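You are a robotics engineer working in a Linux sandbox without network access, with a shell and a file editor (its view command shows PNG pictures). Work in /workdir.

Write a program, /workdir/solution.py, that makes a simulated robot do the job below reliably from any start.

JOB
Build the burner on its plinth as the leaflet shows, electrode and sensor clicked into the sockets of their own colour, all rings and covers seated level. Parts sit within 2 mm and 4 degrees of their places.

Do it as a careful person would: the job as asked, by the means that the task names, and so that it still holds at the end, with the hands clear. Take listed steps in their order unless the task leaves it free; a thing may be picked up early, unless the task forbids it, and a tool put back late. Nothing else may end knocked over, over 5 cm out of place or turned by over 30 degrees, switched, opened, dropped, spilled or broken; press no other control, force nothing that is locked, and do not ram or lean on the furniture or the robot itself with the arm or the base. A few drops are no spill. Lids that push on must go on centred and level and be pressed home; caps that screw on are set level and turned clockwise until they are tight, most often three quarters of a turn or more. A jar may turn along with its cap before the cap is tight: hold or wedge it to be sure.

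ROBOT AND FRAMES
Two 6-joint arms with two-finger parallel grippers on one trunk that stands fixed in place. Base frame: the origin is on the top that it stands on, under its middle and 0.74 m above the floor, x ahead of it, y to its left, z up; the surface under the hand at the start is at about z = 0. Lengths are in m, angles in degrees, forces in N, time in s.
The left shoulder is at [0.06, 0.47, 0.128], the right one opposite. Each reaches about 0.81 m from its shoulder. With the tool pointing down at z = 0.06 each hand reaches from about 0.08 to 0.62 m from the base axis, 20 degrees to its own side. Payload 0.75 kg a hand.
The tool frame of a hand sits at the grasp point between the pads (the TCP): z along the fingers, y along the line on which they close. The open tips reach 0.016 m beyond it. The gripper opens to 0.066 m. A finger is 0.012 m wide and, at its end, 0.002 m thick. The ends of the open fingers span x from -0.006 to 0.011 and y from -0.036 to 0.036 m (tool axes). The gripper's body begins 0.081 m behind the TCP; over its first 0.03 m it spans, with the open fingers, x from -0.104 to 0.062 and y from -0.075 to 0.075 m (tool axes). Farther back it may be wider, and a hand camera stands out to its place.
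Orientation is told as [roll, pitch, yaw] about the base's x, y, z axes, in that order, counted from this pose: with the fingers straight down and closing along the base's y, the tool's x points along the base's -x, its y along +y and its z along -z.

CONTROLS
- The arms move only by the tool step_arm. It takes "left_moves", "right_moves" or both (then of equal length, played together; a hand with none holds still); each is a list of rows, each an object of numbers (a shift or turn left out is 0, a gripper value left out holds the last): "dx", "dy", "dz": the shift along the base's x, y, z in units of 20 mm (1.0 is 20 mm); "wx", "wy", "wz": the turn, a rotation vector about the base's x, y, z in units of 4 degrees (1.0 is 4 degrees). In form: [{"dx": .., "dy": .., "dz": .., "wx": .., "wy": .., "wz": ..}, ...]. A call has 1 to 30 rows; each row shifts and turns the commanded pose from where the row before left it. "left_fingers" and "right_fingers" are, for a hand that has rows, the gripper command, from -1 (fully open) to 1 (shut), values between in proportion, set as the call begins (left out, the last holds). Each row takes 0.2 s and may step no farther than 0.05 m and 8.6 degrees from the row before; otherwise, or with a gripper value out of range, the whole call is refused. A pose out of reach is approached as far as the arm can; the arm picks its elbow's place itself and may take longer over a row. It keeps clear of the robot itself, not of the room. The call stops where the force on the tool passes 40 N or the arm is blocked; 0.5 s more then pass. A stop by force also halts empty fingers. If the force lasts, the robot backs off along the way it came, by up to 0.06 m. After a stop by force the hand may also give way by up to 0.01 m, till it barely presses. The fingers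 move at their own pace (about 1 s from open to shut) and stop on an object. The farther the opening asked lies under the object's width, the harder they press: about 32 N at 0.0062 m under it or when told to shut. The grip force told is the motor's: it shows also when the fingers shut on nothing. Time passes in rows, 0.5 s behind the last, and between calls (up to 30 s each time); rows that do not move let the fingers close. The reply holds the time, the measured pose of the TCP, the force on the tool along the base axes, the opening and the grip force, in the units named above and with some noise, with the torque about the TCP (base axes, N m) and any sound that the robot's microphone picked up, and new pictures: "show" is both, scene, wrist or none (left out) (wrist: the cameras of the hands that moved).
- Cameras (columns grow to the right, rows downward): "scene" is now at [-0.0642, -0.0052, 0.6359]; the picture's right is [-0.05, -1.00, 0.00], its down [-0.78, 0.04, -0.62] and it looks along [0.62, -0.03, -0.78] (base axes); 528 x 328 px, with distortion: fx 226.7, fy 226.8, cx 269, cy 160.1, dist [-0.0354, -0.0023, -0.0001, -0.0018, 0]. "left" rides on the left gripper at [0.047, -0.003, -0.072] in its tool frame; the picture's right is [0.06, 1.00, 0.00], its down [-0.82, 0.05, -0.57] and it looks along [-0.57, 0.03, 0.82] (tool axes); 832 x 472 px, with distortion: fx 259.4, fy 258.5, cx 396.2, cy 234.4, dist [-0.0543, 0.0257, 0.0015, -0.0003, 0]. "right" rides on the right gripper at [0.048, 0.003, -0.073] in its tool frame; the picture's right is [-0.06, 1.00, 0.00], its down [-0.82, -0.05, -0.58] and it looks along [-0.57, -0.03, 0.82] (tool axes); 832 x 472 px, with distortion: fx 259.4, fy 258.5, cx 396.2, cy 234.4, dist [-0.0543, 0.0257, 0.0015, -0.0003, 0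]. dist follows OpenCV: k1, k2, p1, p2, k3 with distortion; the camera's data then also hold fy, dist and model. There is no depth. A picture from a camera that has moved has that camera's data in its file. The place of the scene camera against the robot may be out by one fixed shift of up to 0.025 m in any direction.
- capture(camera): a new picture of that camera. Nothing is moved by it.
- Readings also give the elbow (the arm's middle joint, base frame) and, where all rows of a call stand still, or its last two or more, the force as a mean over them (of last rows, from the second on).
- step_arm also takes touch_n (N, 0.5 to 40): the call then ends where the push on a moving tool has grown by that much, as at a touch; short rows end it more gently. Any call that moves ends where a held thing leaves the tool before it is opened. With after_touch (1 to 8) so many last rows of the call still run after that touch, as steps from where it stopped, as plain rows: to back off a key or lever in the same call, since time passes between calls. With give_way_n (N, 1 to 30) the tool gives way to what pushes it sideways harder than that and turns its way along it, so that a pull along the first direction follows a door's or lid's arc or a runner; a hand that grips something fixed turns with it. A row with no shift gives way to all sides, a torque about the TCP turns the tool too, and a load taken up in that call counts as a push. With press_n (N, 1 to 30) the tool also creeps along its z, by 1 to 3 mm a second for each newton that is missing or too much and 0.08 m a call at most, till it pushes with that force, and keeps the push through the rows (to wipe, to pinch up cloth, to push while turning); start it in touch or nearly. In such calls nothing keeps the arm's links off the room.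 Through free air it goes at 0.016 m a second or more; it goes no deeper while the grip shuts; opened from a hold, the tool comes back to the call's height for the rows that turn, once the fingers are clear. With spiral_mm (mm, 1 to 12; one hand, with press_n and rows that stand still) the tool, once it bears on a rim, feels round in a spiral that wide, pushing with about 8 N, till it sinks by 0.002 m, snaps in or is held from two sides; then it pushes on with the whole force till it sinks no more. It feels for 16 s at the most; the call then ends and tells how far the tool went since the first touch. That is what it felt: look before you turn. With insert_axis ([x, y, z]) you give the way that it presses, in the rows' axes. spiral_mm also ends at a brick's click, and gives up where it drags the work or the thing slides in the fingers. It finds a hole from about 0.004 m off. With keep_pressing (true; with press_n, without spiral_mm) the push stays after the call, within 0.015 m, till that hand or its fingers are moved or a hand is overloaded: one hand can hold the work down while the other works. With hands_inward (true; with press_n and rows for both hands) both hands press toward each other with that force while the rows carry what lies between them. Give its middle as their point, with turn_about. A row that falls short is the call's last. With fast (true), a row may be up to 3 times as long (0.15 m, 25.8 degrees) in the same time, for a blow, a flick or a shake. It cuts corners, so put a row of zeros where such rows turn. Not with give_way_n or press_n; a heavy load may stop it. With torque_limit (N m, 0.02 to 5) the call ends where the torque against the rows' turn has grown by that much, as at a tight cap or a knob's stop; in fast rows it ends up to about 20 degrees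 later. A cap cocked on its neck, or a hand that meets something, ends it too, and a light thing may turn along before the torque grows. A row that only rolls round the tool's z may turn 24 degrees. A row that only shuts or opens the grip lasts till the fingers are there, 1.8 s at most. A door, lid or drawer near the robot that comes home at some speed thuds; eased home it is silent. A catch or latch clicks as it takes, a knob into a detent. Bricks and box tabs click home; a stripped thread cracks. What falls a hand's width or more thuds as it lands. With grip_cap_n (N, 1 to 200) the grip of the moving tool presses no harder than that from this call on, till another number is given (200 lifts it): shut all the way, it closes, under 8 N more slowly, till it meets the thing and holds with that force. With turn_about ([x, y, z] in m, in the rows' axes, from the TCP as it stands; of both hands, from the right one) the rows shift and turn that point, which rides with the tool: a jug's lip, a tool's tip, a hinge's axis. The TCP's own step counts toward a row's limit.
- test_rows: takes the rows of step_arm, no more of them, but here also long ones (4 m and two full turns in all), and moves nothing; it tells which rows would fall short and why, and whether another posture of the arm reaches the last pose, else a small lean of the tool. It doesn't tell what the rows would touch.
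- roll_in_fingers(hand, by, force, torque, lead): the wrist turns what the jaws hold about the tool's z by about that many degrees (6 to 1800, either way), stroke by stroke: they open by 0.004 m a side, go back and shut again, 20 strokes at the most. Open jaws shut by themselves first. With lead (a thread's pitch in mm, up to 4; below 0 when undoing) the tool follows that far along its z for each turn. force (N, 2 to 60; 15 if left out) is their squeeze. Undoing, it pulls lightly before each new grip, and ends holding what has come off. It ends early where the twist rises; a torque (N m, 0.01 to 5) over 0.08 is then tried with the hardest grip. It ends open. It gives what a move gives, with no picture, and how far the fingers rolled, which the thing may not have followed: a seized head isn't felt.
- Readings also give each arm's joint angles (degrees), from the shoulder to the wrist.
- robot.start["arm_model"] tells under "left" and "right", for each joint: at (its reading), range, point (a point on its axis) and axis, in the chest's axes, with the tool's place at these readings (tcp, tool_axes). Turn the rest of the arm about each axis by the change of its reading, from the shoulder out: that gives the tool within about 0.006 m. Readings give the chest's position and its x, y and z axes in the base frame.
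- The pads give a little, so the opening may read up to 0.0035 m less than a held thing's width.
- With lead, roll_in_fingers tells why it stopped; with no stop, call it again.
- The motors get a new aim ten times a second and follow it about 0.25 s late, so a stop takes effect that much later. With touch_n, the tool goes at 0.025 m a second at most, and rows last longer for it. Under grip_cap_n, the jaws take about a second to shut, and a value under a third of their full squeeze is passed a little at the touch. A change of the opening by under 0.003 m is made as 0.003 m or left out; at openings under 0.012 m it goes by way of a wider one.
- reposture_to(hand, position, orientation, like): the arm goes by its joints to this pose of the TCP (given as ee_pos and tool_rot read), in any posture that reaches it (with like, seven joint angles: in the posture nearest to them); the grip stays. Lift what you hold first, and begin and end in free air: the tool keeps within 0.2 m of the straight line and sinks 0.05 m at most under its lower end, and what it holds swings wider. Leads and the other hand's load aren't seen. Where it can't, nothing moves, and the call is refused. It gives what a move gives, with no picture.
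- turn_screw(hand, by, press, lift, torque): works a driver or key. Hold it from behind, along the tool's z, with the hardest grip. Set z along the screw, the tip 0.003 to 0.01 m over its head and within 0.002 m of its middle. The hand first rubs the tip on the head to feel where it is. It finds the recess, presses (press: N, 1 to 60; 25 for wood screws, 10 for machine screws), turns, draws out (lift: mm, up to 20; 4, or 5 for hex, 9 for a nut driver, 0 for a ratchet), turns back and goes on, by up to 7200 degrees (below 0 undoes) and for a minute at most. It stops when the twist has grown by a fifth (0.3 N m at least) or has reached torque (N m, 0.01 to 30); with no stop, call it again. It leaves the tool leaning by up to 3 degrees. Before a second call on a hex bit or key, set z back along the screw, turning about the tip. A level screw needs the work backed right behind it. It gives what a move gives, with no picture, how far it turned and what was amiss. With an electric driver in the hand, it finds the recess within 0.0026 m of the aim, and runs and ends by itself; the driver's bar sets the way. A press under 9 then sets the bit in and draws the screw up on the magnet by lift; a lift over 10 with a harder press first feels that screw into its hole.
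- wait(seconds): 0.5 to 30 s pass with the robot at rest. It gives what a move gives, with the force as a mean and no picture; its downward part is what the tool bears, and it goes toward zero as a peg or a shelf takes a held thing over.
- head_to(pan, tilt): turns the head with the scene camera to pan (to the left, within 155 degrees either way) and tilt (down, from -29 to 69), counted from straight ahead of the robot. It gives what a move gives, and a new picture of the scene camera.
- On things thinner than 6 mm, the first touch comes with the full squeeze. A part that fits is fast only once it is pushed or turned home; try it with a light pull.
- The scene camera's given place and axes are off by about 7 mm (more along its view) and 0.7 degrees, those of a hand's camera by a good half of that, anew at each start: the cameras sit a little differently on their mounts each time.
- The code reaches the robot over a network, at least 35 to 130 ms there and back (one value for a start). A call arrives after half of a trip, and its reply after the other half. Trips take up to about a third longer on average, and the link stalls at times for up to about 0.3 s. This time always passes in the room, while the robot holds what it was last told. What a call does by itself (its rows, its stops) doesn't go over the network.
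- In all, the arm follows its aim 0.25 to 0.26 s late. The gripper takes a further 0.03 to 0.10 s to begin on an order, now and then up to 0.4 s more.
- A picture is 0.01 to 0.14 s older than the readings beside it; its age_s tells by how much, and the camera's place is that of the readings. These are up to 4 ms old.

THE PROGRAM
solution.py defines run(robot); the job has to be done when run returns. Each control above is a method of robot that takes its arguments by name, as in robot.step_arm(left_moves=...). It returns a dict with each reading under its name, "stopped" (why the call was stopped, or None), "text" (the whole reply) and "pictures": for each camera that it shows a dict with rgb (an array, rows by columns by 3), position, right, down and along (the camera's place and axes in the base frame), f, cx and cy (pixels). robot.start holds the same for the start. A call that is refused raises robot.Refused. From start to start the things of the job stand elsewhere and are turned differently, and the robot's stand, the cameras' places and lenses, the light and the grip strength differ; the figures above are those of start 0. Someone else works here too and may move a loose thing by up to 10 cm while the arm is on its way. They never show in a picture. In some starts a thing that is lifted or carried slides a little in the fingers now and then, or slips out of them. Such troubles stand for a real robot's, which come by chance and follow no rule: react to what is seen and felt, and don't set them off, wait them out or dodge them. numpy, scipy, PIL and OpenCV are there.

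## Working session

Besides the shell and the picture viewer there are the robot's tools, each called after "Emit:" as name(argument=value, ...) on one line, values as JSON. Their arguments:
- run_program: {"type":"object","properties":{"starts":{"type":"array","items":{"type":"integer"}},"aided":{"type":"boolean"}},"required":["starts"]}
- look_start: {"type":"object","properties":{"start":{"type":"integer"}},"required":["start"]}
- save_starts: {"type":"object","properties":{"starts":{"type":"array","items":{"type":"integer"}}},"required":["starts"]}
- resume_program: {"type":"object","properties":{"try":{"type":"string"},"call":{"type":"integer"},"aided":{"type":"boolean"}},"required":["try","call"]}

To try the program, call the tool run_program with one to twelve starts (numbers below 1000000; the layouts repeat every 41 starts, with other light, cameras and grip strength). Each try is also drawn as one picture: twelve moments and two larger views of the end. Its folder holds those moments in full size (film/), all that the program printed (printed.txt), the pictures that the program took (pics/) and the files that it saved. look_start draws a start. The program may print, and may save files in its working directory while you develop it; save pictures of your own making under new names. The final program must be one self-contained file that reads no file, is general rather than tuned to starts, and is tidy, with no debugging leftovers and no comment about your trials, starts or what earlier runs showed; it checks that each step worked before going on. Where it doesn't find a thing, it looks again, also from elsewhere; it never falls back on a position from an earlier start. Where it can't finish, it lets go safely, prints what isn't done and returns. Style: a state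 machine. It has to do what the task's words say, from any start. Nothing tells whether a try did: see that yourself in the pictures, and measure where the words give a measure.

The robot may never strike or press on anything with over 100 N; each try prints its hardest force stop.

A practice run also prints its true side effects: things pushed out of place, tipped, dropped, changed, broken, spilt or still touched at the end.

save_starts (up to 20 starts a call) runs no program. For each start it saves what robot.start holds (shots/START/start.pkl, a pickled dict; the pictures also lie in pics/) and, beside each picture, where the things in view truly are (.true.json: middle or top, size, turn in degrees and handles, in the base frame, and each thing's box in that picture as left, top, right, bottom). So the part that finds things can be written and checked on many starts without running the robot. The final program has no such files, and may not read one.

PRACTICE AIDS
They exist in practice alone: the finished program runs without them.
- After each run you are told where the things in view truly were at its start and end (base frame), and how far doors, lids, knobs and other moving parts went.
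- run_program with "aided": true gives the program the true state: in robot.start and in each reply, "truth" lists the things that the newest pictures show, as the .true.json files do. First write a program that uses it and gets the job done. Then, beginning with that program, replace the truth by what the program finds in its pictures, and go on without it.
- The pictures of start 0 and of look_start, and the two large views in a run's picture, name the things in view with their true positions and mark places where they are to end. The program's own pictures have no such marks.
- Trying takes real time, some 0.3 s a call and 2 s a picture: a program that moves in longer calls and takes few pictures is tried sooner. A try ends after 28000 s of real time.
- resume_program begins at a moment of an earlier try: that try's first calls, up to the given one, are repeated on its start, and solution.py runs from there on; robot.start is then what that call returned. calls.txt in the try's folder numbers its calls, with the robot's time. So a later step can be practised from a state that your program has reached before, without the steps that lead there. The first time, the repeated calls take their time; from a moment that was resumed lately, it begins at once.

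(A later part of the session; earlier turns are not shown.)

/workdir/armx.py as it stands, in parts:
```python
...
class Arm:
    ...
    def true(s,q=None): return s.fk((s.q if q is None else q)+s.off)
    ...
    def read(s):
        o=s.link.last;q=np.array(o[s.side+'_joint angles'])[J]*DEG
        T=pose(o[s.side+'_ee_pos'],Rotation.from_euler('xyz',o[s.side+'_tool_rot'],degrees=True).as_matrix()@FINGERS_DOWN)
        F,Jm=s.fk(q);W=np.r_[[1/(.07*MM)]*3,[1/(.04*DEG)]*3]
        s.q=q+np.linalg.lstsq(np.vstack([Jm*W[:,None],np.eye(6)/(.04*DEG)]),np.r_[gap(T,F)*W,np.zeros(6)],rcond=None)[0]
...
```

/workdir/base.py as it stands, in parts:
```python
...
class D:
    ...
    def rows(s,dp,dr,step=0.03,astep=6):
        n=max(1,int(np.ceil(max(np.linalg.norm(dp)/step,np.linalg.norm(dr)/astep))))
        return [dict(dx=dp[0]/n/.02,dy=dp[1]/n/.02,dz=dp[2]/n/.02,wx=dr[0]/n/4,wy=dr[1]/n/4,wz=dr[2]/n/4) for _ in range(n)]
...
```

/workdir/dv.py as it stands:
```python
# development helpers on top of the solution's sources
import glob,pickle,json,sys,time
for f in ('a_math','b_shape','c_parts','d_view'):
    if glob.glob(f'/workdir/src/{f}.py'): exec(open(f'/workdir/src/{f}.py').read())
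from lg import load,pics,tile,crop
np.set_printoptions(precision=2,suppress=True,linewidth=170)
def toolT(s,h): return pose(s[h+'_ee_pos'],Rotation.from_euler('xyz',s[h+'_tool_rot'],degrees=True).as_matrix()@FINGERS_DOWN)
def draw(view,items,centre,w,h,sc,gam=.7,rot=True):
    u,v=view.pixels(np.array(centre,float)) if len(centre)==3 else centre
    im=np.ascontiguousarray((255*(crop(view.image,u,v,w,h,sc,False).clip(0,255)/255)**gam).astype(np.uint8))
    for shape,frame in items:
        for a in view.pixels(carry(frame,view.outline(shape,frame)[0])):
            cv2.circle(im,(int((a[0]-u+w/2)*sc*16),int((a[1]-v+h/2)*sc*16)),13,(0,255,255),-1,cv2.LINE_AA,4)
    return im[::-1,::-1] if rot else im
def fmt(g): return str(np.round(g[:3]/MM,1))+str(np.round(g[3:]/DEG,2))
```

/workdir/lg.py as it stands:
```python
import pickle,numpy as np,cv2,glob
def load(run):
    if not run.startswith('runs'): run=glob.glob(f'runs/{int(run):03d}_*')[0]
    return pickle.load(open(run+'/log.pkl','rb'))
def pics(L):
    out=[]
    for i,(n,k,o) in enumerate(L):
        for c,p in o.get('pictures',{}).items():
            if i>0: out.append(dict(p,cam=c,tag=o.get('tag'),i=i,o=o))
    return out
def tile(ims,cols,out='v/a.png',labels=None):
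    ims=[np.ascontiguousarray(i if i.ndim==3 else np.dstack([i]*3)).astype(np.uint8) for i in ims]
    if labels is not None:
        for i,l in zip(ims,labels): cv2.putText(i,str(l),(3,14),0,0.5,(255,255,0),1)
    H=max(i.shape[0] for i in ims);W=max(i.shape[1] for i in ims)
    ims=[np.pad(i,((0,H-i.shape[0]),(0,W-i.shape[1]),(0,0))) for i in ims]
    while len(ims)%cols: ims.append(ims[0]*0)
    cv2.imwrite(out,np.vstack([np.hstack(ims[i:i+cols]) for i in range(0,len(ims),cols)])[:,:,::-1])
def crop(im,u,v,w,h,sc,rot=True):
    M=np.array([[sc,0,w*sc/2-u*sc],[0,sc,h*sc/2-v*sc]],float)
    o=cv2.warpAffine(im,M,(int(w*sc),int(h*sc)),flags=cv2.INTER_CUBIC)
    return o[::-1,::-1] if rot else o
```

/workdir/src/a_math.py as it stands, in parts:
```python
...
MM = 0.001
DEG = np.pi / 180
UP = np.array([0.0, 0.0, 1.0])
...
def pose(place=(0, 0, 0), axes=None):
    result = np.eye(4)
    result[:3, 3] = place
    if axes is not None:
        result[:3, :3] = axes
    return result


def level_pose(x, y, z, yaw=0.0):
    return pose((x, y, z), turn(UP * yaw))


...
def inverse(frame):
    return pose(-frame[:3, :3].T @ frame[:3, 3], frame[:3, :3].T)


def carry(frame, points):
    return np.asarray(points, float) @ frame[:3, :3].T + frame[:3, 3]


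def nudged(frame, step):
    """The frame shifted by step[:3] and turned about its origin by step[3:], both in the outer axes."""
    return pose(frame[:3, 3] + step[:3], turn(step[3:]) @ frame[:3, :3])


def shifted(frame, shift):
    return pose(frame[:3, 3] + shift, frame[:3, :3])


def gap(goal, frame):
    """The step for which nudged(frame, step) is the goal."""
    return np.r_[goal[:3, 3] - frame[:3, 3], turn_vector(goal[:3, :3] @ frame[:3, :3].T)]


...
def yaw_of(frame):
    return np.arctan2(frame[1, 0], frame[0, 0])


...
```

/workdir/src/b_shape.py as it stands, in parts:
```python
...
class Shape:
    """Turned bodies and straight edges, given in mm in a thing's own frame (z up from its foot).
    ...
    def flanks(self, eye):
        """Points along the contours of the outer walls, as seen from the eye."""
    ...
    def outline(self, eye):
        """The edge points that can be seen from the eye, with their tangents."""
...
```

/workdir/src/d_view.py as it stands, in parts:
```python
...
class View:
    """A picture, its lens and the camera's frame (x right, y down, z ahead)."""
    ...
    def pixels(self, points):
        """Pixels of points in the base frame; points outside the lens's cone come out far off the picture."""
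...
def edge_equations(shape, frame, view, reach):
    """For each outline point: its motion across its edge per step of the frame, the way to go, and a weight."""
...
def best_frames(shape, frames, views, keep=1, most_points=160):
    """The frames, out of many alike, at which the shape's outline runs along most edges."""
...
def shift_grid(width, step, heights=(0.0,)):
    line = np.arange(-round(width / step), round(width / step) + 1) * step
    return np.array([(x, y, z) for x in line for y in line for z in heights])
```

```bash
cd /workdir && cat > src/c_parts.py <<'EOF'

FINGER = np.array([(16.1, 17.0, -19.4), (9.0, 1.7, 16.0), (9.0, -0.2, 16.0), (-0.8, -0.2, 16.0), (-22.6, 5.8, -44.4)])


def finger_corners(opening):
    """For both fingers the corners (mm, tool frame) of the contour that the hand's camera sees."""
    return [(FINGER + (0, opening / MM / 2, 0)) * (1, side, 1) for side in (1, -1)]


def finger_shape(opening):
    return Shape(lines=[(corners[i], corners[i + 1]) for corners in finger_corners(opening) for i in (0, 2, 3)])

PLINTH = Shape(
    [((0, 0), [(59, 28), (59, 45), (51.9, 45), (50.5, 43.3), (50.5, 31.8)]),
     ((0, 0), [(18.15, 31.8), (18.15, 44.75), (12.4, 44.75), (11.2, 43.5), (11.2, 31.8)]),
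     ((-32.8, 0), [(7.5, 31.8), (7.5, 42.4), (3, 42.4), (0, 42.3)]),
     ((0, 32.8), [(7.5, 31.8), (7.5, 42.4), (3, 42.4), (0, 42.3)])],
    [((h * a, h * b, z), (h * -b, h * a, z)) for h, z in ((100, 27.2), (96.5, 28)) for a, b in ((1, 1), (-1, 1), (-1, -1), (1, -1))])
EOF
cat > g_c.py <<'EOF'
from dv import *
from scipy.optimize import least_squares
exec(open('armx.py').read())
class K: pass
def arms_of(L):
    k=K();k.last=L[0][2];A={h:Arm(k,h,k.last) for h in('left','right')}
    for h,a in A.items(): a.mount0=inverse(toolT(k.last,h))@View(k.last['pictures'][h]).frame;a.mount=a.mount0
    return A
def mk(A,p):
    v=View(p);a=A[p['cam']];a.link.last=p['o']['state'];a.read();v.q=a.q.copy();v.arm=a;v.op=a.link.last[a.side+'_opening'];v.tag=p['tag'];aim(v);return v
def aim(v):
    a=v.arm;v.frame=a.mount;v.open[:]=0;v.open[4:-4,4:-4]=1;v._slants=None
    for c,x in zip(finger_corners(v.op),(2000,-1000)):
        p=v.pixels(c*MM);poly=np.array([(x,p[0,1]-25),(p[0,0]+np.sign(x)*60,p[0,1]-5),*p,p[4]+3*(p[4]-p[3]),(x,2000)]).astype(np.int32)
        cv2.fillPoly(v.open,[poly],0);cv2.polylines(v.open,[poly],True,0,9)
    v.frame=a.true(v.q)[0]@a.mount
def root(C,floor):
    C=np.linalg.inv(np.linalg.inv(C+np.eye(6)*1e-3)+np.diag(np.array(floor)**2));w,U=np.linalg.eigh(C);return (U*np.sqrt(w.clip(0))).T
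def fingers(a,V):
    for v in V: v.frame=a.mount0;v.open[4:-4,4:-4]=1;v._slants=None
    S=finger_shape(V[0].op);f=best_frames(S,[pose(g) for g in shift_grid(.014,.0014,np.arange(-18,19,2)*MM)],V)[0]
    s=fit(S,f,V,[.01]*3+[.3*DEG]*3);s.certainty/=len(V);a.mount=inverse(s.frame)@a.mount0
    for v in V: aim(v)
    return s
def calib(A,V,O,FS,usef=1):
    S=[]
    for v in V:
        if not hasattr(v,'seen'):
            f=best_frames(PLINTH,[shifted(O,g) for g in shift_grid(.03,.002,np.arange(-24,25,4)*MM)],[v])[0]
            f=best_frames(PLINTH,[nudged(f,np.r_[g,0,0,y*DEG]) for g in shift_grid(.002,.002,(-.003,0,.003)) for y in range(-8,9,2)],[v])[0]
            s=fit(PLINTH,f,[v],[.01]*3+[4*DEG]*3,(8,6,5,4,3,2,2,1.5,1.5));v.seen=1
        else: s=fit(PLINTH,O,[v],[.01]*3+[4*DEG]*3,(3,2,2,1.5,1.5))
        S.append((v,v.frame,s,root(s.certainty,[.1*MM]*3+[.03*DEG]*3)))
    AA=list(A.values())
    def app(x):
        for i,a in enumerate(AA): a.off=x[12*i:][:6]*DEG;a.mount=nudged(a.mount0,x[12*i+6:][:6]*np.r_[[MM]*3,[DEG]*3])
        return level_pose(x[24]*MM,x[25]*MM,0,x[26]*DEG)
    def res(x):
        P=app(x);r=[W@gap(F0@inverse(v.arm.true(v.q)[0]@v.arm.mount)@P,s.frame) for v,F0,s,W in S]
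        r+=[usef*root(FS[a.side].certainty,[.3*MM]*3+[.05*DEG]*3)@gap(a.mount0@inverse(a.mount),FS[a.side].frame) for a in AA]
        return np.concatenate(r+[x[:24]/np.tile([1.5,1,1.5,2.5,2.5,2.5,5,5,5,.3,.3,.3],2)])
    s=least_squares(res,np.r_[np.zeros(24),O[0,3]/MM,O[1,3]/MM,yaw_of(O)/DEG],loss='soft_l1');O=app(s.x);print(s.x[:12],s.x[12:24],s.x[24:],s.cost,sep='\n')
    for v,F0,sg,W in S: aim(v);print('  ',v.arm.side,round(sg.match,2),sg.count,fmt(gap(v.frame@inverse(F0)@sg.frame,O)))
    for a in AA: print('  fingers',a.side,fmt(gap(inverse(a.mount0@inverse(a.mount))@FS[a.side].frame,np.eye(4))))
    return O
if __name__=='__main__':
    L7=load('7');L11=load('11');A=arms_of(L11);P7=pics(L7);P11=pics(L11)
    VR=[mk(A,P7[i]) for i in(1,2,3,4,5,6,7,10)];VL=[mk(A,P11[i]) for i in range(6)]
    t=time.time();FS={'right':fingers(A['right'],VR),'left':fingers(A['left'],VL)};print(time.time()-t,[(fmt(gap(s.frame,np.eye(4))),s.match) for s in FS.values()])
    O=level_pose(.3,-.02,0,-90*DEG);O=calib(A,VR+VL,O,FS);print(time.time()-t);O=calib(A,VR+VL,O,FS,0);O=calib(A,VR+VL,O,FS)
    pickle.dump(({h:(a.off,a.mount) for h,a in A.items()},O),open('cal35.pkl','wb'))
    tile([draw(v,[(PLINTH,O)],O[:3,3]+[0,0,.04],330,240,1.7) for v in VL],3)
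EOF
python g_c.py
```

```text
1.2764816284179688 [('[ 1.4 -1.  -4.1][-0.26  0.1  -0.61]', np.float64(0.8794802947338994)), ('[ 0.3 -0.3  2. ][0.02 0.23 0.05]', np.float64(0.865211844258342))]
[ 0.33  0.7  -0.84 -1.86  2.31 -1.27  1.28  0.43 -3.06  0.11 -0.66  0.03]
[ 1.8  -0.03  0.17 -3.4  -0.96 -1.42 -1.06  2.09  2.94  0.22 -0.24  0.54]
[296.85 -19.39 -89.69]
270.62836068687693
   right 0.51 837 [ 0.8 -0.3 -1.8][ 0.12 -0.73 -0.78]
   right 0.54 738 [-0. -0. -0.][ 0.06 -0.03  0.03]
   right 0.47 776 [ 0.4 -0.1 -0. ][-0.51 -1.55 -0.7 ]
   right 0.54 782 [-0.4 -0.2  0.1][ 0.01 -0.01  0.03]
   right 0.52 778 [0.1 0.2 0. ][ 0.09 -0.01  0.09]
   right 0.56 789 [-0.2  0.1  0.1][ 0.09  0.13 -0.04]
   right 0.28 871 [ 6.8  4.5 -4.5][ 0.57 -1.8   2.35]
   right 0.47 830 [ 0.8 -0.5 -0.2][-2.15 -0.97 -0.19]
   left 0.55 818 [-0.1 -0.  -0.9][-0.12  0.32 -0.19]
   left 0.43 806 [0.1 0.4 0. ][ 0.58 -0.12  0.96]
   left 0.57 811 [-0.1 -0.1  0. ][-0.38  0.26 -0.09]
   left 0.54 801 [-0.1  0.1 -0.4][-0.09  0.18 -0.1 ]
   left 0.51 826 [-0.2 -0.6  0.2][-0.31  0.06 -0.06]
   left 0.46 791 [0.  0.2 0.6][0.72 0.15 0.62]
  fingers left [ 0.7 -0.1 -1.6][ 0.14 -0.43  0.09]
  fingers right [ 0.1  0.4 -1.4][-0.04 -0.15 -0.07]
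8.193551301956177
[ 0.35  1.22 -1.31 -2.1   2.38 -1.3   1.02  0.61 -5.7   0.19 -0.56  0.01]
[ 1.7   0.09  0.04 -3.53 -0.9  -0.79 -0.89  1.35  2.62  0.19 -0.22 -0.02]
[298.1  -19.97 -89.83]
62.01405408524448
   right 0.56 856 [ 0.3 -0.6 -1.2][-0.14  0.05 -0.16]
   right 0.54 733 [-0.  -0.1 -0.1][-0.02 -0.1  -0.  ]
   right 0.55 774 [-0.2 -0.   0.1][-0.03  0.06 -0.08]
   right 0.54 779 [ 0.  -0.1  0.1][-0.1  -0.09  0.01]
   right 0.53 773 [ 0.   0.3 -0. ][ 0.03 -0.11  0.08]
   right 0.56 782 [-0.1  0.1  0.1][ 0.    0.11 -0.02]
   right 0.48 844 [0.1 0.  0.1][ 0.07 -0.04 -0.04]
   right 0.55 824 [ 0.5  0.4 -0.3][-0.04 -0.1   0.02]
   left 0.55 817 [-0.   0.1 -0.8][-0.    0.25 -0.08]
   left 0.5 804 [-0.   0.1  0. ][0.05 0.07 0.07]
   left 0.57 809 [0. 0. 0.][-0.04  0.06 -0.  ]
   left 0.54 798 [-0.   0.  -0.3][ 0.    0.09 -0.02]
   left 0.51 826 [-0.9 -0.5  0.8][-0.07  0.   -0.05]
   left 0.5 790 [ 0.1 -0.1  0.1][-0.01 -0.03 -0.  ]
  fingers left [ 0.6  0.  -4.1][ 0.21 -0.33  0.07]
  fingers right [ 0.3  0.1 -1.7][-0.07 -0.12 -0.63]
[ 0.48  0.71 -0.89 -2.09  2.44 -0.97  0.93  0.61 -3.03  0.17 -0.52  0.07]
[ 1.91  0.02  0.1  -3.53 -0.91 -1.31 -0.99  1.81  2.89  0.21 -0.2   0.52]
[296.4  -19.2  -89.64]
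74.71610300932254
   right 0.56 855 [ 0.3 -0.6 -1.2][-0.12  0.06 -0.14]
   right 0.54 732 [-0.  -0.2 -0.1][-0.   -0.09  0.01]
   right 0.55 773 [-0.2 -0.   0.1][-0.03  0.05 -0.07]
   right 0.54 777 [ 0.  -0.1  0.1][-0.09 -0.12  0.02]
   right 0.53 774 [ 0.   0.3 -0. ][ 0.06 -0.1   0.08]
   right 0.56 783 [-0.   0.1  0.1][ 0.    0.11 -0.01]
   right 0.48 846 [0.1 0.1 0.1][ 0.08 -0.03 -0.04]
   right 0.55 825 [ 0.5  0.4 -0.2][-0.04 -0.11  0.03]
   left 0.55 815 [-0.1  0.1 -0.8][-0.03  0.29 -0.11]
   left 0.5 797 [-0.   0.2 -0. ][0.05 0.06 0.04]
   left 0.57 800 [0. 0. 0.][-0.06  0.01 -0.03]
   left 0.53 788 [-0.1  0.1 -0.4][-0.04  0.11 -0.04]
   left 0.51 821 [-0.3 -0.8  0.3][-0.15  0.09 -0.08]
   left 0.5 785 [ 0.1 -0.2  0.4][ 0.03 -0.07 -0.04]
  fingers left [ 0.5 -0.  -1.4][ 0.19 -0.29  0.13]
  fingers right [ 0.2  0.1 -1.4][-0.06 -0.1  -0.09]
```

```bash
cd /workdir && cat > g_p.py <<'EOF'
from g_c import *
L7=load('7');L11=load('11');A=arms_of(L11);P7=pics(L7);P11=pics(L11);cal,O=pickle.load(open('cal35.pkl','rb'))
for h in A: A[h].off,A[h].mount=cal[h]
def ba(build,par,free,V,F,reaches=(3,2,2,1.5,1.5,1.2,1.2,1.2),sp=[.01]*3+[3*DEG]*3,pw=.5):
    par=dict(par);p0=dict(par);n=len(free)
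    for reach in reaches:
        S=build(par);Ds=[build(dict(par,**{k:par[k]+1e-3})) for k in free];R=[];b=[];w=[]
        for j,(v,f) in enumerate(zip(V,F)):
            eye=carry(inverse(f),v.frame[:3,3]);allp=lambda s:np.vstack([s.points,s.flanks(eye)]);Pa=allp(S);vis=v.outline(S,f)[0]
            from scipy.spatial import cKDTree
            idx=cKDTree(Pa).query(vis)[1];rows,o,ww=edge_equations(S,f,v,reach);M=np.zeros((len(o),n+6*len(V)))
            for i,D in enumerate(Ds):
                Q=allp(D);dP=(Q[cKDTree(Q).query(vis)[1]]-vis)/1e-3;dP[np.linalg.norm(dP,axis=1)>.01]=0;M[:,i]=((dP@f[:3,:3].T)*rows[:,:3]).sum(1)
            M[:,n+6*j:n+6*j+6]=rows;R.append(M);b.append(o);w.append(ww)
        R=np.vstack(R);b=np.concatenate(b);w=np.concatenate(w);d=np.zeros(R.shape[1]);Pr=np.r_[[pw]*n,np.tile(np.array(sp)**-2.,len(V))]
        for wd in(1,.5,.3,.25):
            t=w/(1+((b-R@d)/(wd*reach))**2);H=(R*t[:,None]).T@R+np.diag(Pr);d=np.linalg.solve(H,R.T@(t*b)+Pr*np.r_[[p0[k]-par[k] for k in free],np.zeros(6*len(V))])
        for i,k in enumerate(free): par[k]+=d[i]
        F=[nudged(f,d[n+6*j:][:6]) for j,f in enumerate(F)]
    sd=np.sqrt(np.diag(np.linalg.inv(H)))
    print(' '.join(f'{k}={par[k]:.2f}({sd[i]:.2f})' for i,k in enumerate(free)));print('match',[round(fit(build(par),f,[v],[1e-6]*6,(1.5,)).match,2) for v,f in zip(V,F)])
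    return par,F
def lathe(spec,xy=lambda p:(0,0)):
    return lambda p:(xy(p),[tuple(p[a] if a in p else float(a) for a in c.split(',')) for c in spec.split()])
def start(S,V,G,yaws=(0,),w=.012):
    F=[]
    for v,g in zip(V,G):
        f=best_frames(S,[shifted(g,s) for s in shift_grid(w,.0015,np.arange(-6,7,2)*MM)],[v])[0]
        if len(yaws)>1: f=best_frames(S,[nudged(f,np.r_[0,0,0,0,0,y*DEG]) for y in yaws],[v])[0]
        F.append(fit(S,f,[v],[.003]*3+[1.5*DEG]*3).frame)
    return F
def held(i,shut,O):
    """guess of the part's frame when picture i was taken: it rode with the hand since picture shut"""
    a=A[P11[shut]['cam']];T=[]
    for p in(P11[shut],P11[i]): a.link.last=p['o']['state'];a.read();T.append(a.true()[0])
    return T[1]@inverse(T[0])@O
def show(S,V,F,wmm,hz=.01,cols=3,size=(555,370)):
    ims=[]
    for v,f in zip(V,F):
        c=carry(f,[0,0,hz]);d=(c-v.frame[:3,3])@v.frame[:3,2];sc=size[0]/(wmm*MM*259/d);ims.append(draw(v,[(S,f)],c,size[0]/sc,size[1]/sc,sc))
    tile(ims,cols)
def go(build,par,fixed,V,G,wmm,hz=.01,yaws=(0,),w=.012,sh=None):
    F=start(build(par),V,G,yaws,w);par,F=ba(build,par,[k for k in par if k not in fixed],V,F)
    F=start(build(par),V,F,w=.0015);par,F=ba(build,par,[k for k in par if k not in fixed],V,F)
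    for v,f,g in zip(V,F,G): print('  ',v.tag,fmt(gap(f,g)),end=';')
    sh=sh or range(len(V));show(build(par),[V[i] for i in sh],[F[i] for i in sh],wmm,hz);return par,F
one=lambda spec:(lambda p:Shape([lathe(spec)(p)]))
what=sys.argv[1]
if what=='plinth':
    V=[mk(A,P7[i]) for i in(1,2,3,4,5,6,7,10)]+[mk(A,P11[i]) for i in range(6)]
    def build(p): return Shape([lathe('R,zp R,45 Ri,45 Ri2,zc Ri2,zf')(p),lathe('r,zf r,zh ri,zh ri2,zc2 ri2,zf')(p)]+[lathe('s,zf s,zs si,zs 0,41',f)(p) for f in(lambda p:(-p['e'],0),lambda p:(0,p['e']))],
      [((h*a,h*b,z),(h*-b,h*a,z)) for h,z in((p['a'],p['za']),(p['b'],p['zb'])) for a,b in((1,1),(-1,1),(-1,-1),(1,-1))])
    par=dict(R=59,zp=28,Ri=51.9,Ri2=50.5,zc=43.3,zf=31.8,r=18.15,zh=44.75,ri=12.4,ri2=11.2,zc2=43.5,s=7.5,zs=42.4,si=3,e=32.8,a=100,za=27.2,b=96.5,zb=28)
    par,F=ba(build,par,list(par),V,[O]*len(V),sp=[.0001]*3+[.03*DEG]*3)
    par,F=ba(build,par,[k for k in par if k!='R'],V,F)
    print(*[fmt(gap(f,O)) for f in F],sep='\n')
    show(build(par),[V[i] for i in(2,6,7,9,11,12)],[F[i] for i in(2,6,7,9,11,12)],150,.04)
if what=='crown':
    g=level_pose(.313,-.357,.012);I=(14,15,16,17,18,19,20,21);V=[mk(A,P11[i]) for i in I];G=[held(i,16,g) if 16<i<21 else g for i in I]
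    go(one('ri,zb ri2,0 ro2,0 R,zb R,za ro,19 rt,19 ri,za ri,zb'),dict(ri=14,zb=.8,ri2=14.8,ro2=21.2,R=22,za=18,ro=21,rt=15),['R'],V,G,70)
if what=='cover':
    g=level_pose(.284,-.188,.012);I=(22,23,24,25,26,27,28,29);V=[mk(A,P11[i]) for i in I];G=[held(i,24,g) if 24<i<29 else g for i in I]
    go(one('0,0 s2,0 s,zc s,z1 R,z1 R,z2 ro,z3 0,15'),dict(s2=12,s=13.3,zc=1.3,z1=6,R=24.5,z2=12.5,ro=22.5,z3=14.8),['R'],V,G,75)
if what=='tube':
    g=level_pose(.161,.04,0);I=(39,40,41,42,43,44,45);V=[mk(A,P11[i]) for i in I]+[mk(A,P7[i]) for i in(7,31,32)];G=[held(i,41,g) if 41<i<46 else g for i in I]+[g]*3
    go(one('ri,0 s2,0 s,zc s,z1 R,z1 R,z2 ro,34 ri,34 ri,0'),dict(ri=9.5,s2=10.3,s=11,zc=1,z1=11,R=13.5,z2=32.5,ro=12),['R'],V,G,70,.017,sh=(0,1,2,3,4,5,6,7,9))
if what=='brass':
    g=level_pose(.3,.325,.012);I=(47,48,49,50,51,52);V=[mk(A,P11[i]) for i in I]+[mk(A,P7[i]) for i in(27,28,29,30)];G=[held(i,49,g) if 49<i<54 else g for i in I]+[g]*4
    go(one('ri,zb ri2,0 R,0 R,za ro,14 rt,14 ri,zi ri,zb'),dict(ri=47.5,zb=1,ri2=48.5,R=60,za=13,ro=59,rt=48.5,zi=13),['R'],V,G,150,sh=(0,1,3,4,5,6,7,8,9))
if what=='black':
    g=level_pose(.42,-.24,.012);I=(30,31,32,33,34,35,36,38);V=[mk(A,P11[i]) for i in I]+[mk(A,P7[i]) for i in(17,)];G=[held(i,33,g) if 33<i<38 else g for i in I]+[g]
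    go(one('ri,0 s2,0 s,zc s,z1 R,z1 R,z2 ro,z3 ri,13 ri,0'),dict(ri=41,s2=45.5,s=47,zc=1.5,z1=6,R=62.5,z2=10,ro=60,z3=12.8),['R'],V,G,160)
if what=='head':
    V=[mk(A,P7[i]) for i in(23,24,25,26)]+[mk(A,P11[i]) for i in(55,56,58)];G=[level_pose(.41,.2,.012,-50*DEG)]*7
    def build(p):
        Ls=[]
        for a in np.array([135,255,315,375])*DEG:
            u=np.array([np.cos(a),np.sin(a),0]);t=np.cross(UP,u)
            Ls+=[(u*22+t*p['w']*s+UP*p['zs'],u*41+t*p['w']*s+UP*p['zs']) for s in(1,-1)]
        return Shape([lathe('li,0 50,0 50,z1 R,z1 R,z2 lo,z3 lo,z4 lt,22 li,22 li,0')(p),lathe('hi,zl ho,zl ho,zh ht,zh hi,zi hi,zl')(p)]+[lathe('ei,zm eo,zm eo,ze ei,ze ei,zm',f)(p) for f in(lambda p:(-p['e'],0),lambda p:(0,p['e']))],Ls)
    par=dict(li=43,z1=6,R=60,z2=15,lo=47,z3=16,z4=21,lt=46,hi=14.3,zl=8,ho=19.5,zh=16,ht=15,zi=15.3,ei=6,zm=10,eo=9.5,ze=16,e=33,w=2,zs=15)
    go(build,par,['R'],V,G,150,.015,yaws=range(0,360,3),sh=(0,1,2,3,4,5))
if what=='pin':
    g=level_pose(.435,-.385,.013);I=(7,9,10,11,6);V=[mk(A,P11[i]) for i in I]+[mk(A,P7[i]) for i in(14,15,16)];G=[held(i,8,g) if 8<i<13 else g for i in I]+[g]*3
    go(one('0,0 s,0 s,z1 R,z1 R,z2 rt,z3 t,z3 t,45 0,45'),dict(s=2.4,z1=10,R=4.8,z2=35,rt=3,z3=38,t=1.2),[],V,G,80,.022,w=.005)
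EOF
python g_p.py plinth; python g_p.py head
```

```text
R=58.83(0.02) zp=27.95(0.21) Ri=51.80(0.02) Ri2=50.37(0.02) zc=43.35(0.07) zf=32.09(0.08) r=18.21(0.03) zh=44.65(0.08) ri=12.46(0.03) ri2=11.38(0.04) zc2=43.85(0.11) s=7.51(0.02) zs=42.35(0.08) si=2.73(0.05) e=32.77(0.04) a=99.86(0.05) za=27.30(0.08) b=98.38(0.08) zb=26.36(0.13)
match [np.float64(0.6), np.float64(0.56), np.float64(0.58), np.float64(0.57), np.float64(0.56), np.float64(0.56), np.float64(0.47), np.float64(0.61), np.float64(0.59), np.float64(0.54), np.float64(0.61), np.float64(0.55), np.float64(0.54), np.float64(0.54)]
zp=27.93(0.21) Ri=51.80(0.02) Ri2=50.38(0.03) zc=43.35(0.07) zf=32.06(0.08) r=18.20(0.03) zh=44.77(0.09) ri=12.45(0.03) ri2=11.38(0.04) zc2=43.95(0.11) s=7.50(0.02) zs=42.42(0.08) si=2.73(0.05) e=32.75(0.04) a=100.28(0.08) za=26.64(0.13) b=97.15(0.09) zb=29.55(0.14)
match [np.float64(0.64), np.float64(0.6), np.float64(0.63), np.float64(0.63), np.float64(0.58), np.float64(0.55), np.float64(0.51), np.float64(0.59), np.float64(0.6), np.float64(0.58), np.float64(0.67), np.float64(0.59), np.float64(0.51), np.float64(0.58)]
[ 0.4 -0.6 -1. ][-0.08 -0.36 -0.11]
[-0.  -0.2  0.1][-0.07 -0.25  0.04]
[-0.1 -0.   0.2][ 0.1  -0.17 -0.  ]
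[-0.  -0.1  0.2][ 0.08  0.05 -0.02]
[0.  0.3 0.1][-0.07 -0.22  0.03]
[-0.1 -0.1  0.1][-0.07  0.01  0.15]
[ 0.1  0.3 -0.2][ 0.16  0.15 -0.05]
[ 0.6  0.4 -0.1][-0.02 -0.31  0.07]
[ 0.1  0.1 -0.8][-0.04 -0.22 -0.17]
[0.1 0.1 0.1][-0.26 -0.21 -0.03]
[-0.  -0.1  0.1][-0.35  0.24 -0.09]
[ 0.   0.1 -0.3][ 0.15 -0.17 -0.12]
[-0.3 -1.   0.3][-0.41 -0.05 -0.06]
[ 0.2 -0.3  0.6][-0.24 -0.3  -0.04]
li=43.31(0.03) z1=5.99(0.16) z2=16.02(0.08) lo=46.95(0.04) z3=16.06(0.15) z4=20.88(0.11) lt=45.92(0.04) hi=14.19(0.06) zl=7.04(0.20) ho=20.58(0.04) zh=16.19(0.10) ht=15.23(0.05) zi=14.52(0.16) ei=6.46(0.07) zm=11.45(0.28) eo=11.78(0.07) ze=14.72(0.19) e=33.15(0.08) w=2.68(0.05) zs=14.43(0.15)
match [np.float64(0.6), np.float64(0.63), np.float64(0.49), np.float64(0.53), np.float64(0.57), np.float64(0.52), np.float64(0.62)]
li=43.31(0.03) z1=6.00(0.16) z2=16.02(0.08) lo=46.96(0.04) z3=16.07(0.15) z4=20.90(0.10) lt=45.92(0.04) hi=14.19(0.06) zl=7.01(0.20) ho=20.59(0.05) zh=16.18(0.10) ht=15.23(0.05) zi=14.48(0.16) ei=7.13(0.03) zm=14.60(0.16) eo=11.65(0.03) ze=14.65(0.16) e=32.50(0.05) w=2.67(0.05) zs=14.42(0.15)
match [np.float64(0.71), np.float64(0.74), np.float64(0.46), np.float64(0.5), np.float64(0.54), np.float64(0.5), np.float64(0.7)]
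   spoked burner head [-3.9  1.6  0.3][-0.07 -0.15  0.2 ];   spoked burner head [-4.   2.   0.4][ 0.04 -0.15  0.18];   spoked burner head [-3.7  1.   0.9][ -0.09   0.3  179.93];   spoked burner head [-3.4  0.2  1.6][ -0.32   0.46 168.36];   over head [-3.7  1.7  0.4][   0.21   -0.07 -179.71];   at head [-0.7 -1.   0.2][ -0.41   0.15 178.93];   held head [-9.  14.3  0.6][ 0.05 -0.26 -6.25];
```

View /workdir/v/a.png

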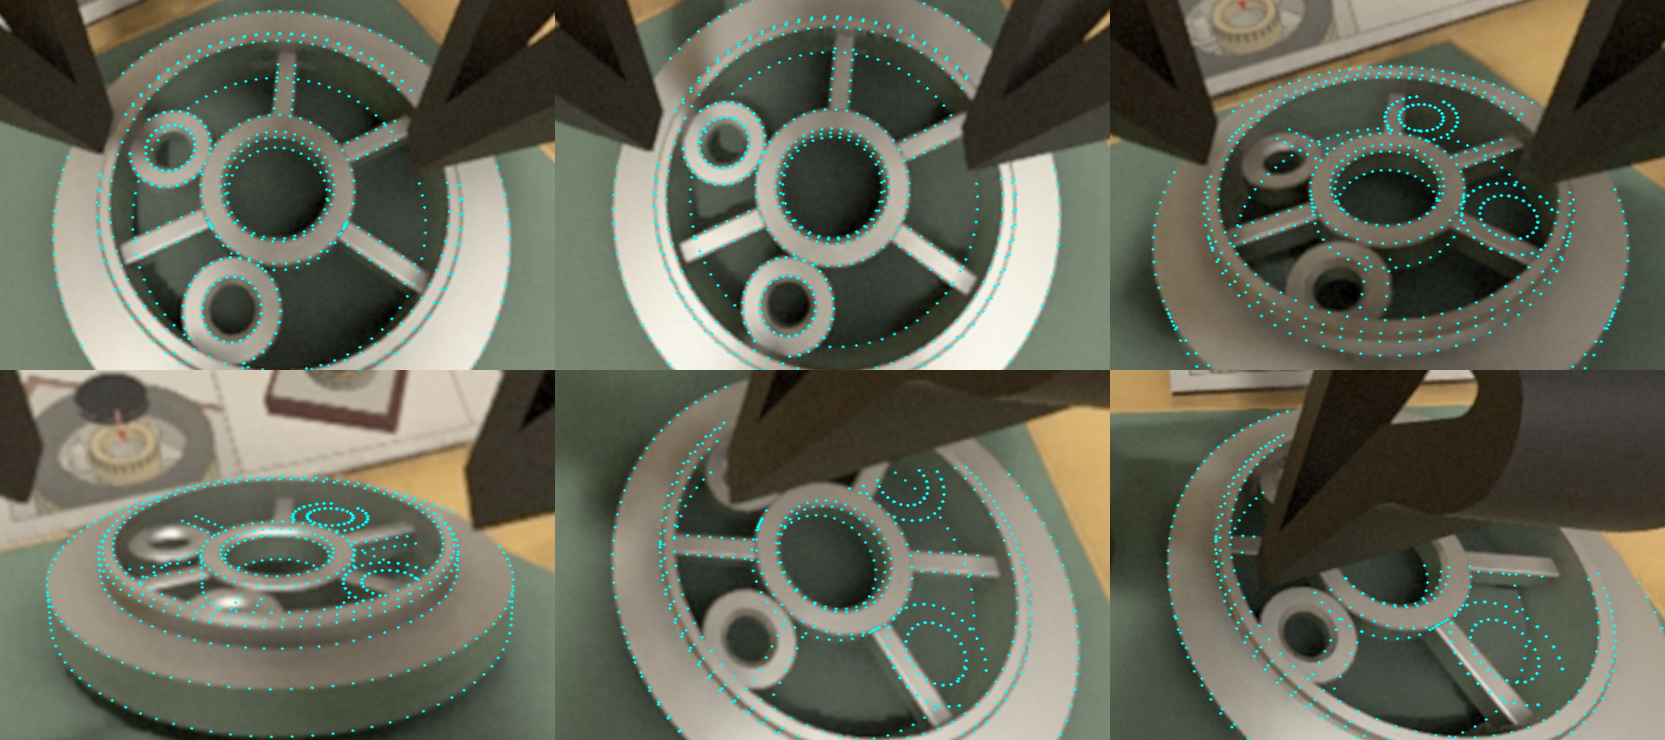

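```bash
cd /workdir && sed -i 's/yaws=range(0,360,3),sh=(0,1,2,3,4,5)/yaws=range(-15,16,1),sh=(0,1,2,3,4,5)/; s/hi=14.3,zl=8,ho=19.5,zh=16,ht=15,zi=15.3,ei=6,zm=10,eo=9.5,ze=16,e=33,w=2,zs=15/hi=14.2,zl=7,ho=20.6,zh=16.2,ht=15.2,zi=14.8,ei=6,et=7,zm=8,eo=11.7,ze=14.7,zn=13.7,e=32.7,w=2.7,zs=14.5/; s/ei,zm eo,zm eo,ze ei,ze ei,zm/ei,zm eo,zm eo,ze et,ze ei,zn ei,zm/' g_p.py && sed -i "s/print('match',\[round(fit(build(par),f,\[v\],\[1e-6\]\*6,(1.5,)).match,2)/print('match',[round(float(fit(build(par),f,[v],[1e-6]*6,(1.5,)).match),2)/" g_p.py && for w in head crown cover tube brass black pin; do echo; echo == $w; python g_p.py $w | tail -3; cp v/a.png v/p_$w.png; done; python -c "
import cv2,numpy as np
I=[cv2.imread(f'v/p_{w}.png') for w in ('crown','cover','tube','pin')]
I=[cv2.resize(i,None,fx=.55,fy=.55,interpolation=cv2.INTER_AREA) for i in I]
cv2.imwrite('v/a.png',np.vstack([np.hstack(I[:2]),np.hstack(I[2:])]))"
```

```text
== head
li=43.31(0.03) z1=6.00(0.16) z2=16.02(0.08) lo=46.96(0.04) z3=16.06(0.15) z4=20.87(0.10) lt=45.92(0.04) hi=14.21(0.06) zl=6.92(0.21) ho=20.60(0.04) zh=16.17(0.10) ht=15.24(0.05) zi=14.46(0.16) ei=5.59(0.04) et=7.13(0.04) zm=8.86(0.26) eo=11.58(0.04) ze=14.92(0.11) zn=13.25(0.15) e=32.46(0.04) w=2.69(0.04) zs=14.51(0.12)
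match [0.67, 0.7, 0.59, 0.6, 0.69, 0.65, 0.67]
   spoked burner head [-3.9  1.6  0.3][-0.11 -0.18  0.22];   spoked burner head [-4.   2.   0.4][ 0.04 -0.16  0.17];   spoked burner head [-3.7  1.   0.9][-0.24 -0.04  0.23];   spoked burner head [-3.4  0.2  1.7][-0.34 -0.22  0.28];   over head [-3.7  1.6  0.4][-0.09 -0.19  0.18];   at head [-0.7 -1.   0.3][-0.07 -0.25 -0.53];   held head [-9.  14.3  0.5][-0.06 -0.24 -6.22];
== crown
ri=14.30(0.06) zb=0.17(0.12) ri2=14.30(0.15) ro2=22.03(0.08) za=17.52(0.10) ro=21.39(0.07) rt=15.43(0.06)
match [0.46, 0.46, 0.48, 0.59, 0.46, 0.51, 0.6, 0.39]
   over crown [0.6 0.6 0.3][ 0.25 -0.11  0.01];   at crown [1.  1.1 0.8][-0.1  -0.36  0.  ];   shut crown [0.1 2.6 0.4][-0.08 -0.21 -0.  ];   held crown [0.  2.6 0.5][ 0.04 -0.16 -0.  ];   side crown [0.5 1.  1.7][1.18 0.42 0.  ];   side crown [0.8 1.4 3.1][-1.5  -0.1  -0.01];   held2 crown [0.5 2.6 0.5][ 0.06 -0.08 -0.  ];   after crown [ 2.4  4.2 -3.2][ 5.89 -5.63  0.2 ];
== cover
s2=12.14(0.24) s=12.79(0.22) zc=0.08(0.15) z1=6.15(0.15) z2=11.48(0.27) ro=23.35(0.09) z3=14.29(0.24)
match [0.57, 0.3, 0.47, 0.6, 0.47, 0.44, 0.65, 0.61]
   over cover [-2.4  0.7  1.5][1.53 4.71 0.02];   at cover [-3.7  1.1  2.3][-2.96  3.64 -0.06];   shut cover [-2.4  0.2  1.2][0.52 2.75 0.01];   held cover [-2.   0.1  0.6][0.05 2.13 0.01];   side cover [-0.5 -4.7  1.8][-0.33  0.25 -0.  ];   side cover [-1.5 -1.   2.5][-0.72 -0.09 -0.  ];   held2 cover [-1.9 -0.6  0.5][-0.54  1.91 -0.  ];   after cover [-2.6  0.2  1.7][0.75 4.59 0.04];
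== tube
ri=9.41(0.06) s2=10.66(0.30) s=10.85(0.10) zc=0.09(0.16) z1=10.46(0.16) z2=31.60(0.16) ro=12.11(0.07)
match [0.39, 0.57, 0.59, 0.54, 0.45, 0.43, 0.51, 0.58, 0.57, 0.45]
   over tube [ -2.9  -0.  -12.9][1.41 6.63 0.03];   at tube [-4.1 -0.7  0.8][-0.09 -0.88 -0.  ];   shut tube [-3.9  6.6  0.7][ 0.01 -0.61 -0.  ];   held tube [-4.   6.2  0.6][-0.39 -0.53 -0.01];   side tube [-3.7  6.3  2.8][ 0.71  0.22 -0.01];   side tube [-3.7  5.5  2.4][-1.2   0.93  0.07];   held2 tube [-1.6  7.5  0.9][ 0.09 -0.62 -0.02];   plinth [-5.1  0.3 -0.3][-0.21  0.2   0.01];   tube [-4.1 -1.1 -0.6][-0.72 -0.2   0.02];   tube [ -3.7  -1.9 -10.2][5.33 2.58 0.03];
== brass
ri=48.44(0.06) zb=1.02(0.09) ri2=49.60(0.25) za=12.49(0.11) ro=60.42(0.07) rt=49.67(0.06) zi=12.80(0.08)
match [0.58, 0.62, 0.68, 0.74, 0.28, 0.22, 0.65, 0.69, 0.51, 0.58]
   over brass [-3.   0.7 -1.2][ 0.01 -0.08  0.01];   at brass [-3.1  0.3 -0.4][ 0.05 -0.27  0.04];   shut brass [-9.3  4.4 -0. ][ 0.28 -0.28  0.11];   held brass [-9.2  5.  -5. ][ 3.42 -0.93  0.12];   side brass [  0.3  -7.4 -12.8][-3.16  0.77 -0.03];   side brass [-13.5  -4.9  -5. ][-0.34 -0.5  -0.01];   brass flame ring [-3.4  1.  -1. ][-0.03  0.08 -0.02];   brass flame ring [-3.6  1.1 -1.4][ 0.35  0.17 -0.01];   brass flame ring [-3.4  1.1  0.2][-0.3  -0.22 -0.01];   brass flame ring [-3.4  1.3  2.1][ 0.08  0.35 -0.  ];
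== black
ri=42.76(0.05) s2=45.42(0.34) s=45.84(0.28) zc=0.11(0.10) z1=6.05(0.11) z2=10.02(0.09) ro=60.15(0.04) z3=12.62(0.08)
match [0.61, 0.6, 0.38, 0.2, 0.54, 0.6, 0.5, 0.59, 0.61]
   x [-1.4  2.7  0.6][-0.16  0.41 -0.  ];   over black [-0.7  2.5  0.2][ 0.06  0.14 -0.02];   at black [-0.6  2.6  0.5][ 0.12  0.12 -0.1 ];   shut black [-4.  -2.1 -3.4][ 5.26 -0.65 -0.06];   held black [-6.6  1.4 -5.3][-2.21 -0.23 -0.02];   side black [-6.  -2.2 -3.3][-2.95 -0.8   0.  ];   side black [-6.2 -2.2 -3.1][-2.94 -0.94  0.  ];   after black [-6.3  2.6  0.3][ 0.19  0.12 -0.01];   black cover ring [-0.7  2.8  0.5][-0.15  0.06  0.  ];
== pin
s=1.86(0.11) z1=9.31(0.25) R=5.12(0.10) z2=32.65(0.32) rt=2.99(0.12) z3=37.88(0.24) t=1.29(0.08)
match [0.49, 0.32, 0.31, 0.34, 0.62, 0.51, 0.49, 0.47]
   at pin [ 2.4  2.6 -0.9][-0.09 -1.83 -0.  ];   held pin [0.8 2.1 4.3][ 2.63 -0.22  0.02];   side pin [-0.5  1.8  2.3][-0.27  1.34 -0.06];   side pin [ 1.  -1.1  3.2][-1.69  0.58  0.04];   over pin [ 2.3  2.5 -3. ][-0.09 -0.95 -0.  ];   flame sensor [ 4.9  2.2 -3.6][-0.03  0.99 -0.  ];   flame sensor [ 5.1  2.9 -0.9][ 0.53 -4.66 -0.01];   flame sensor [ 7.2  1.3 -2. ][1.33 4.48 0.02];
```

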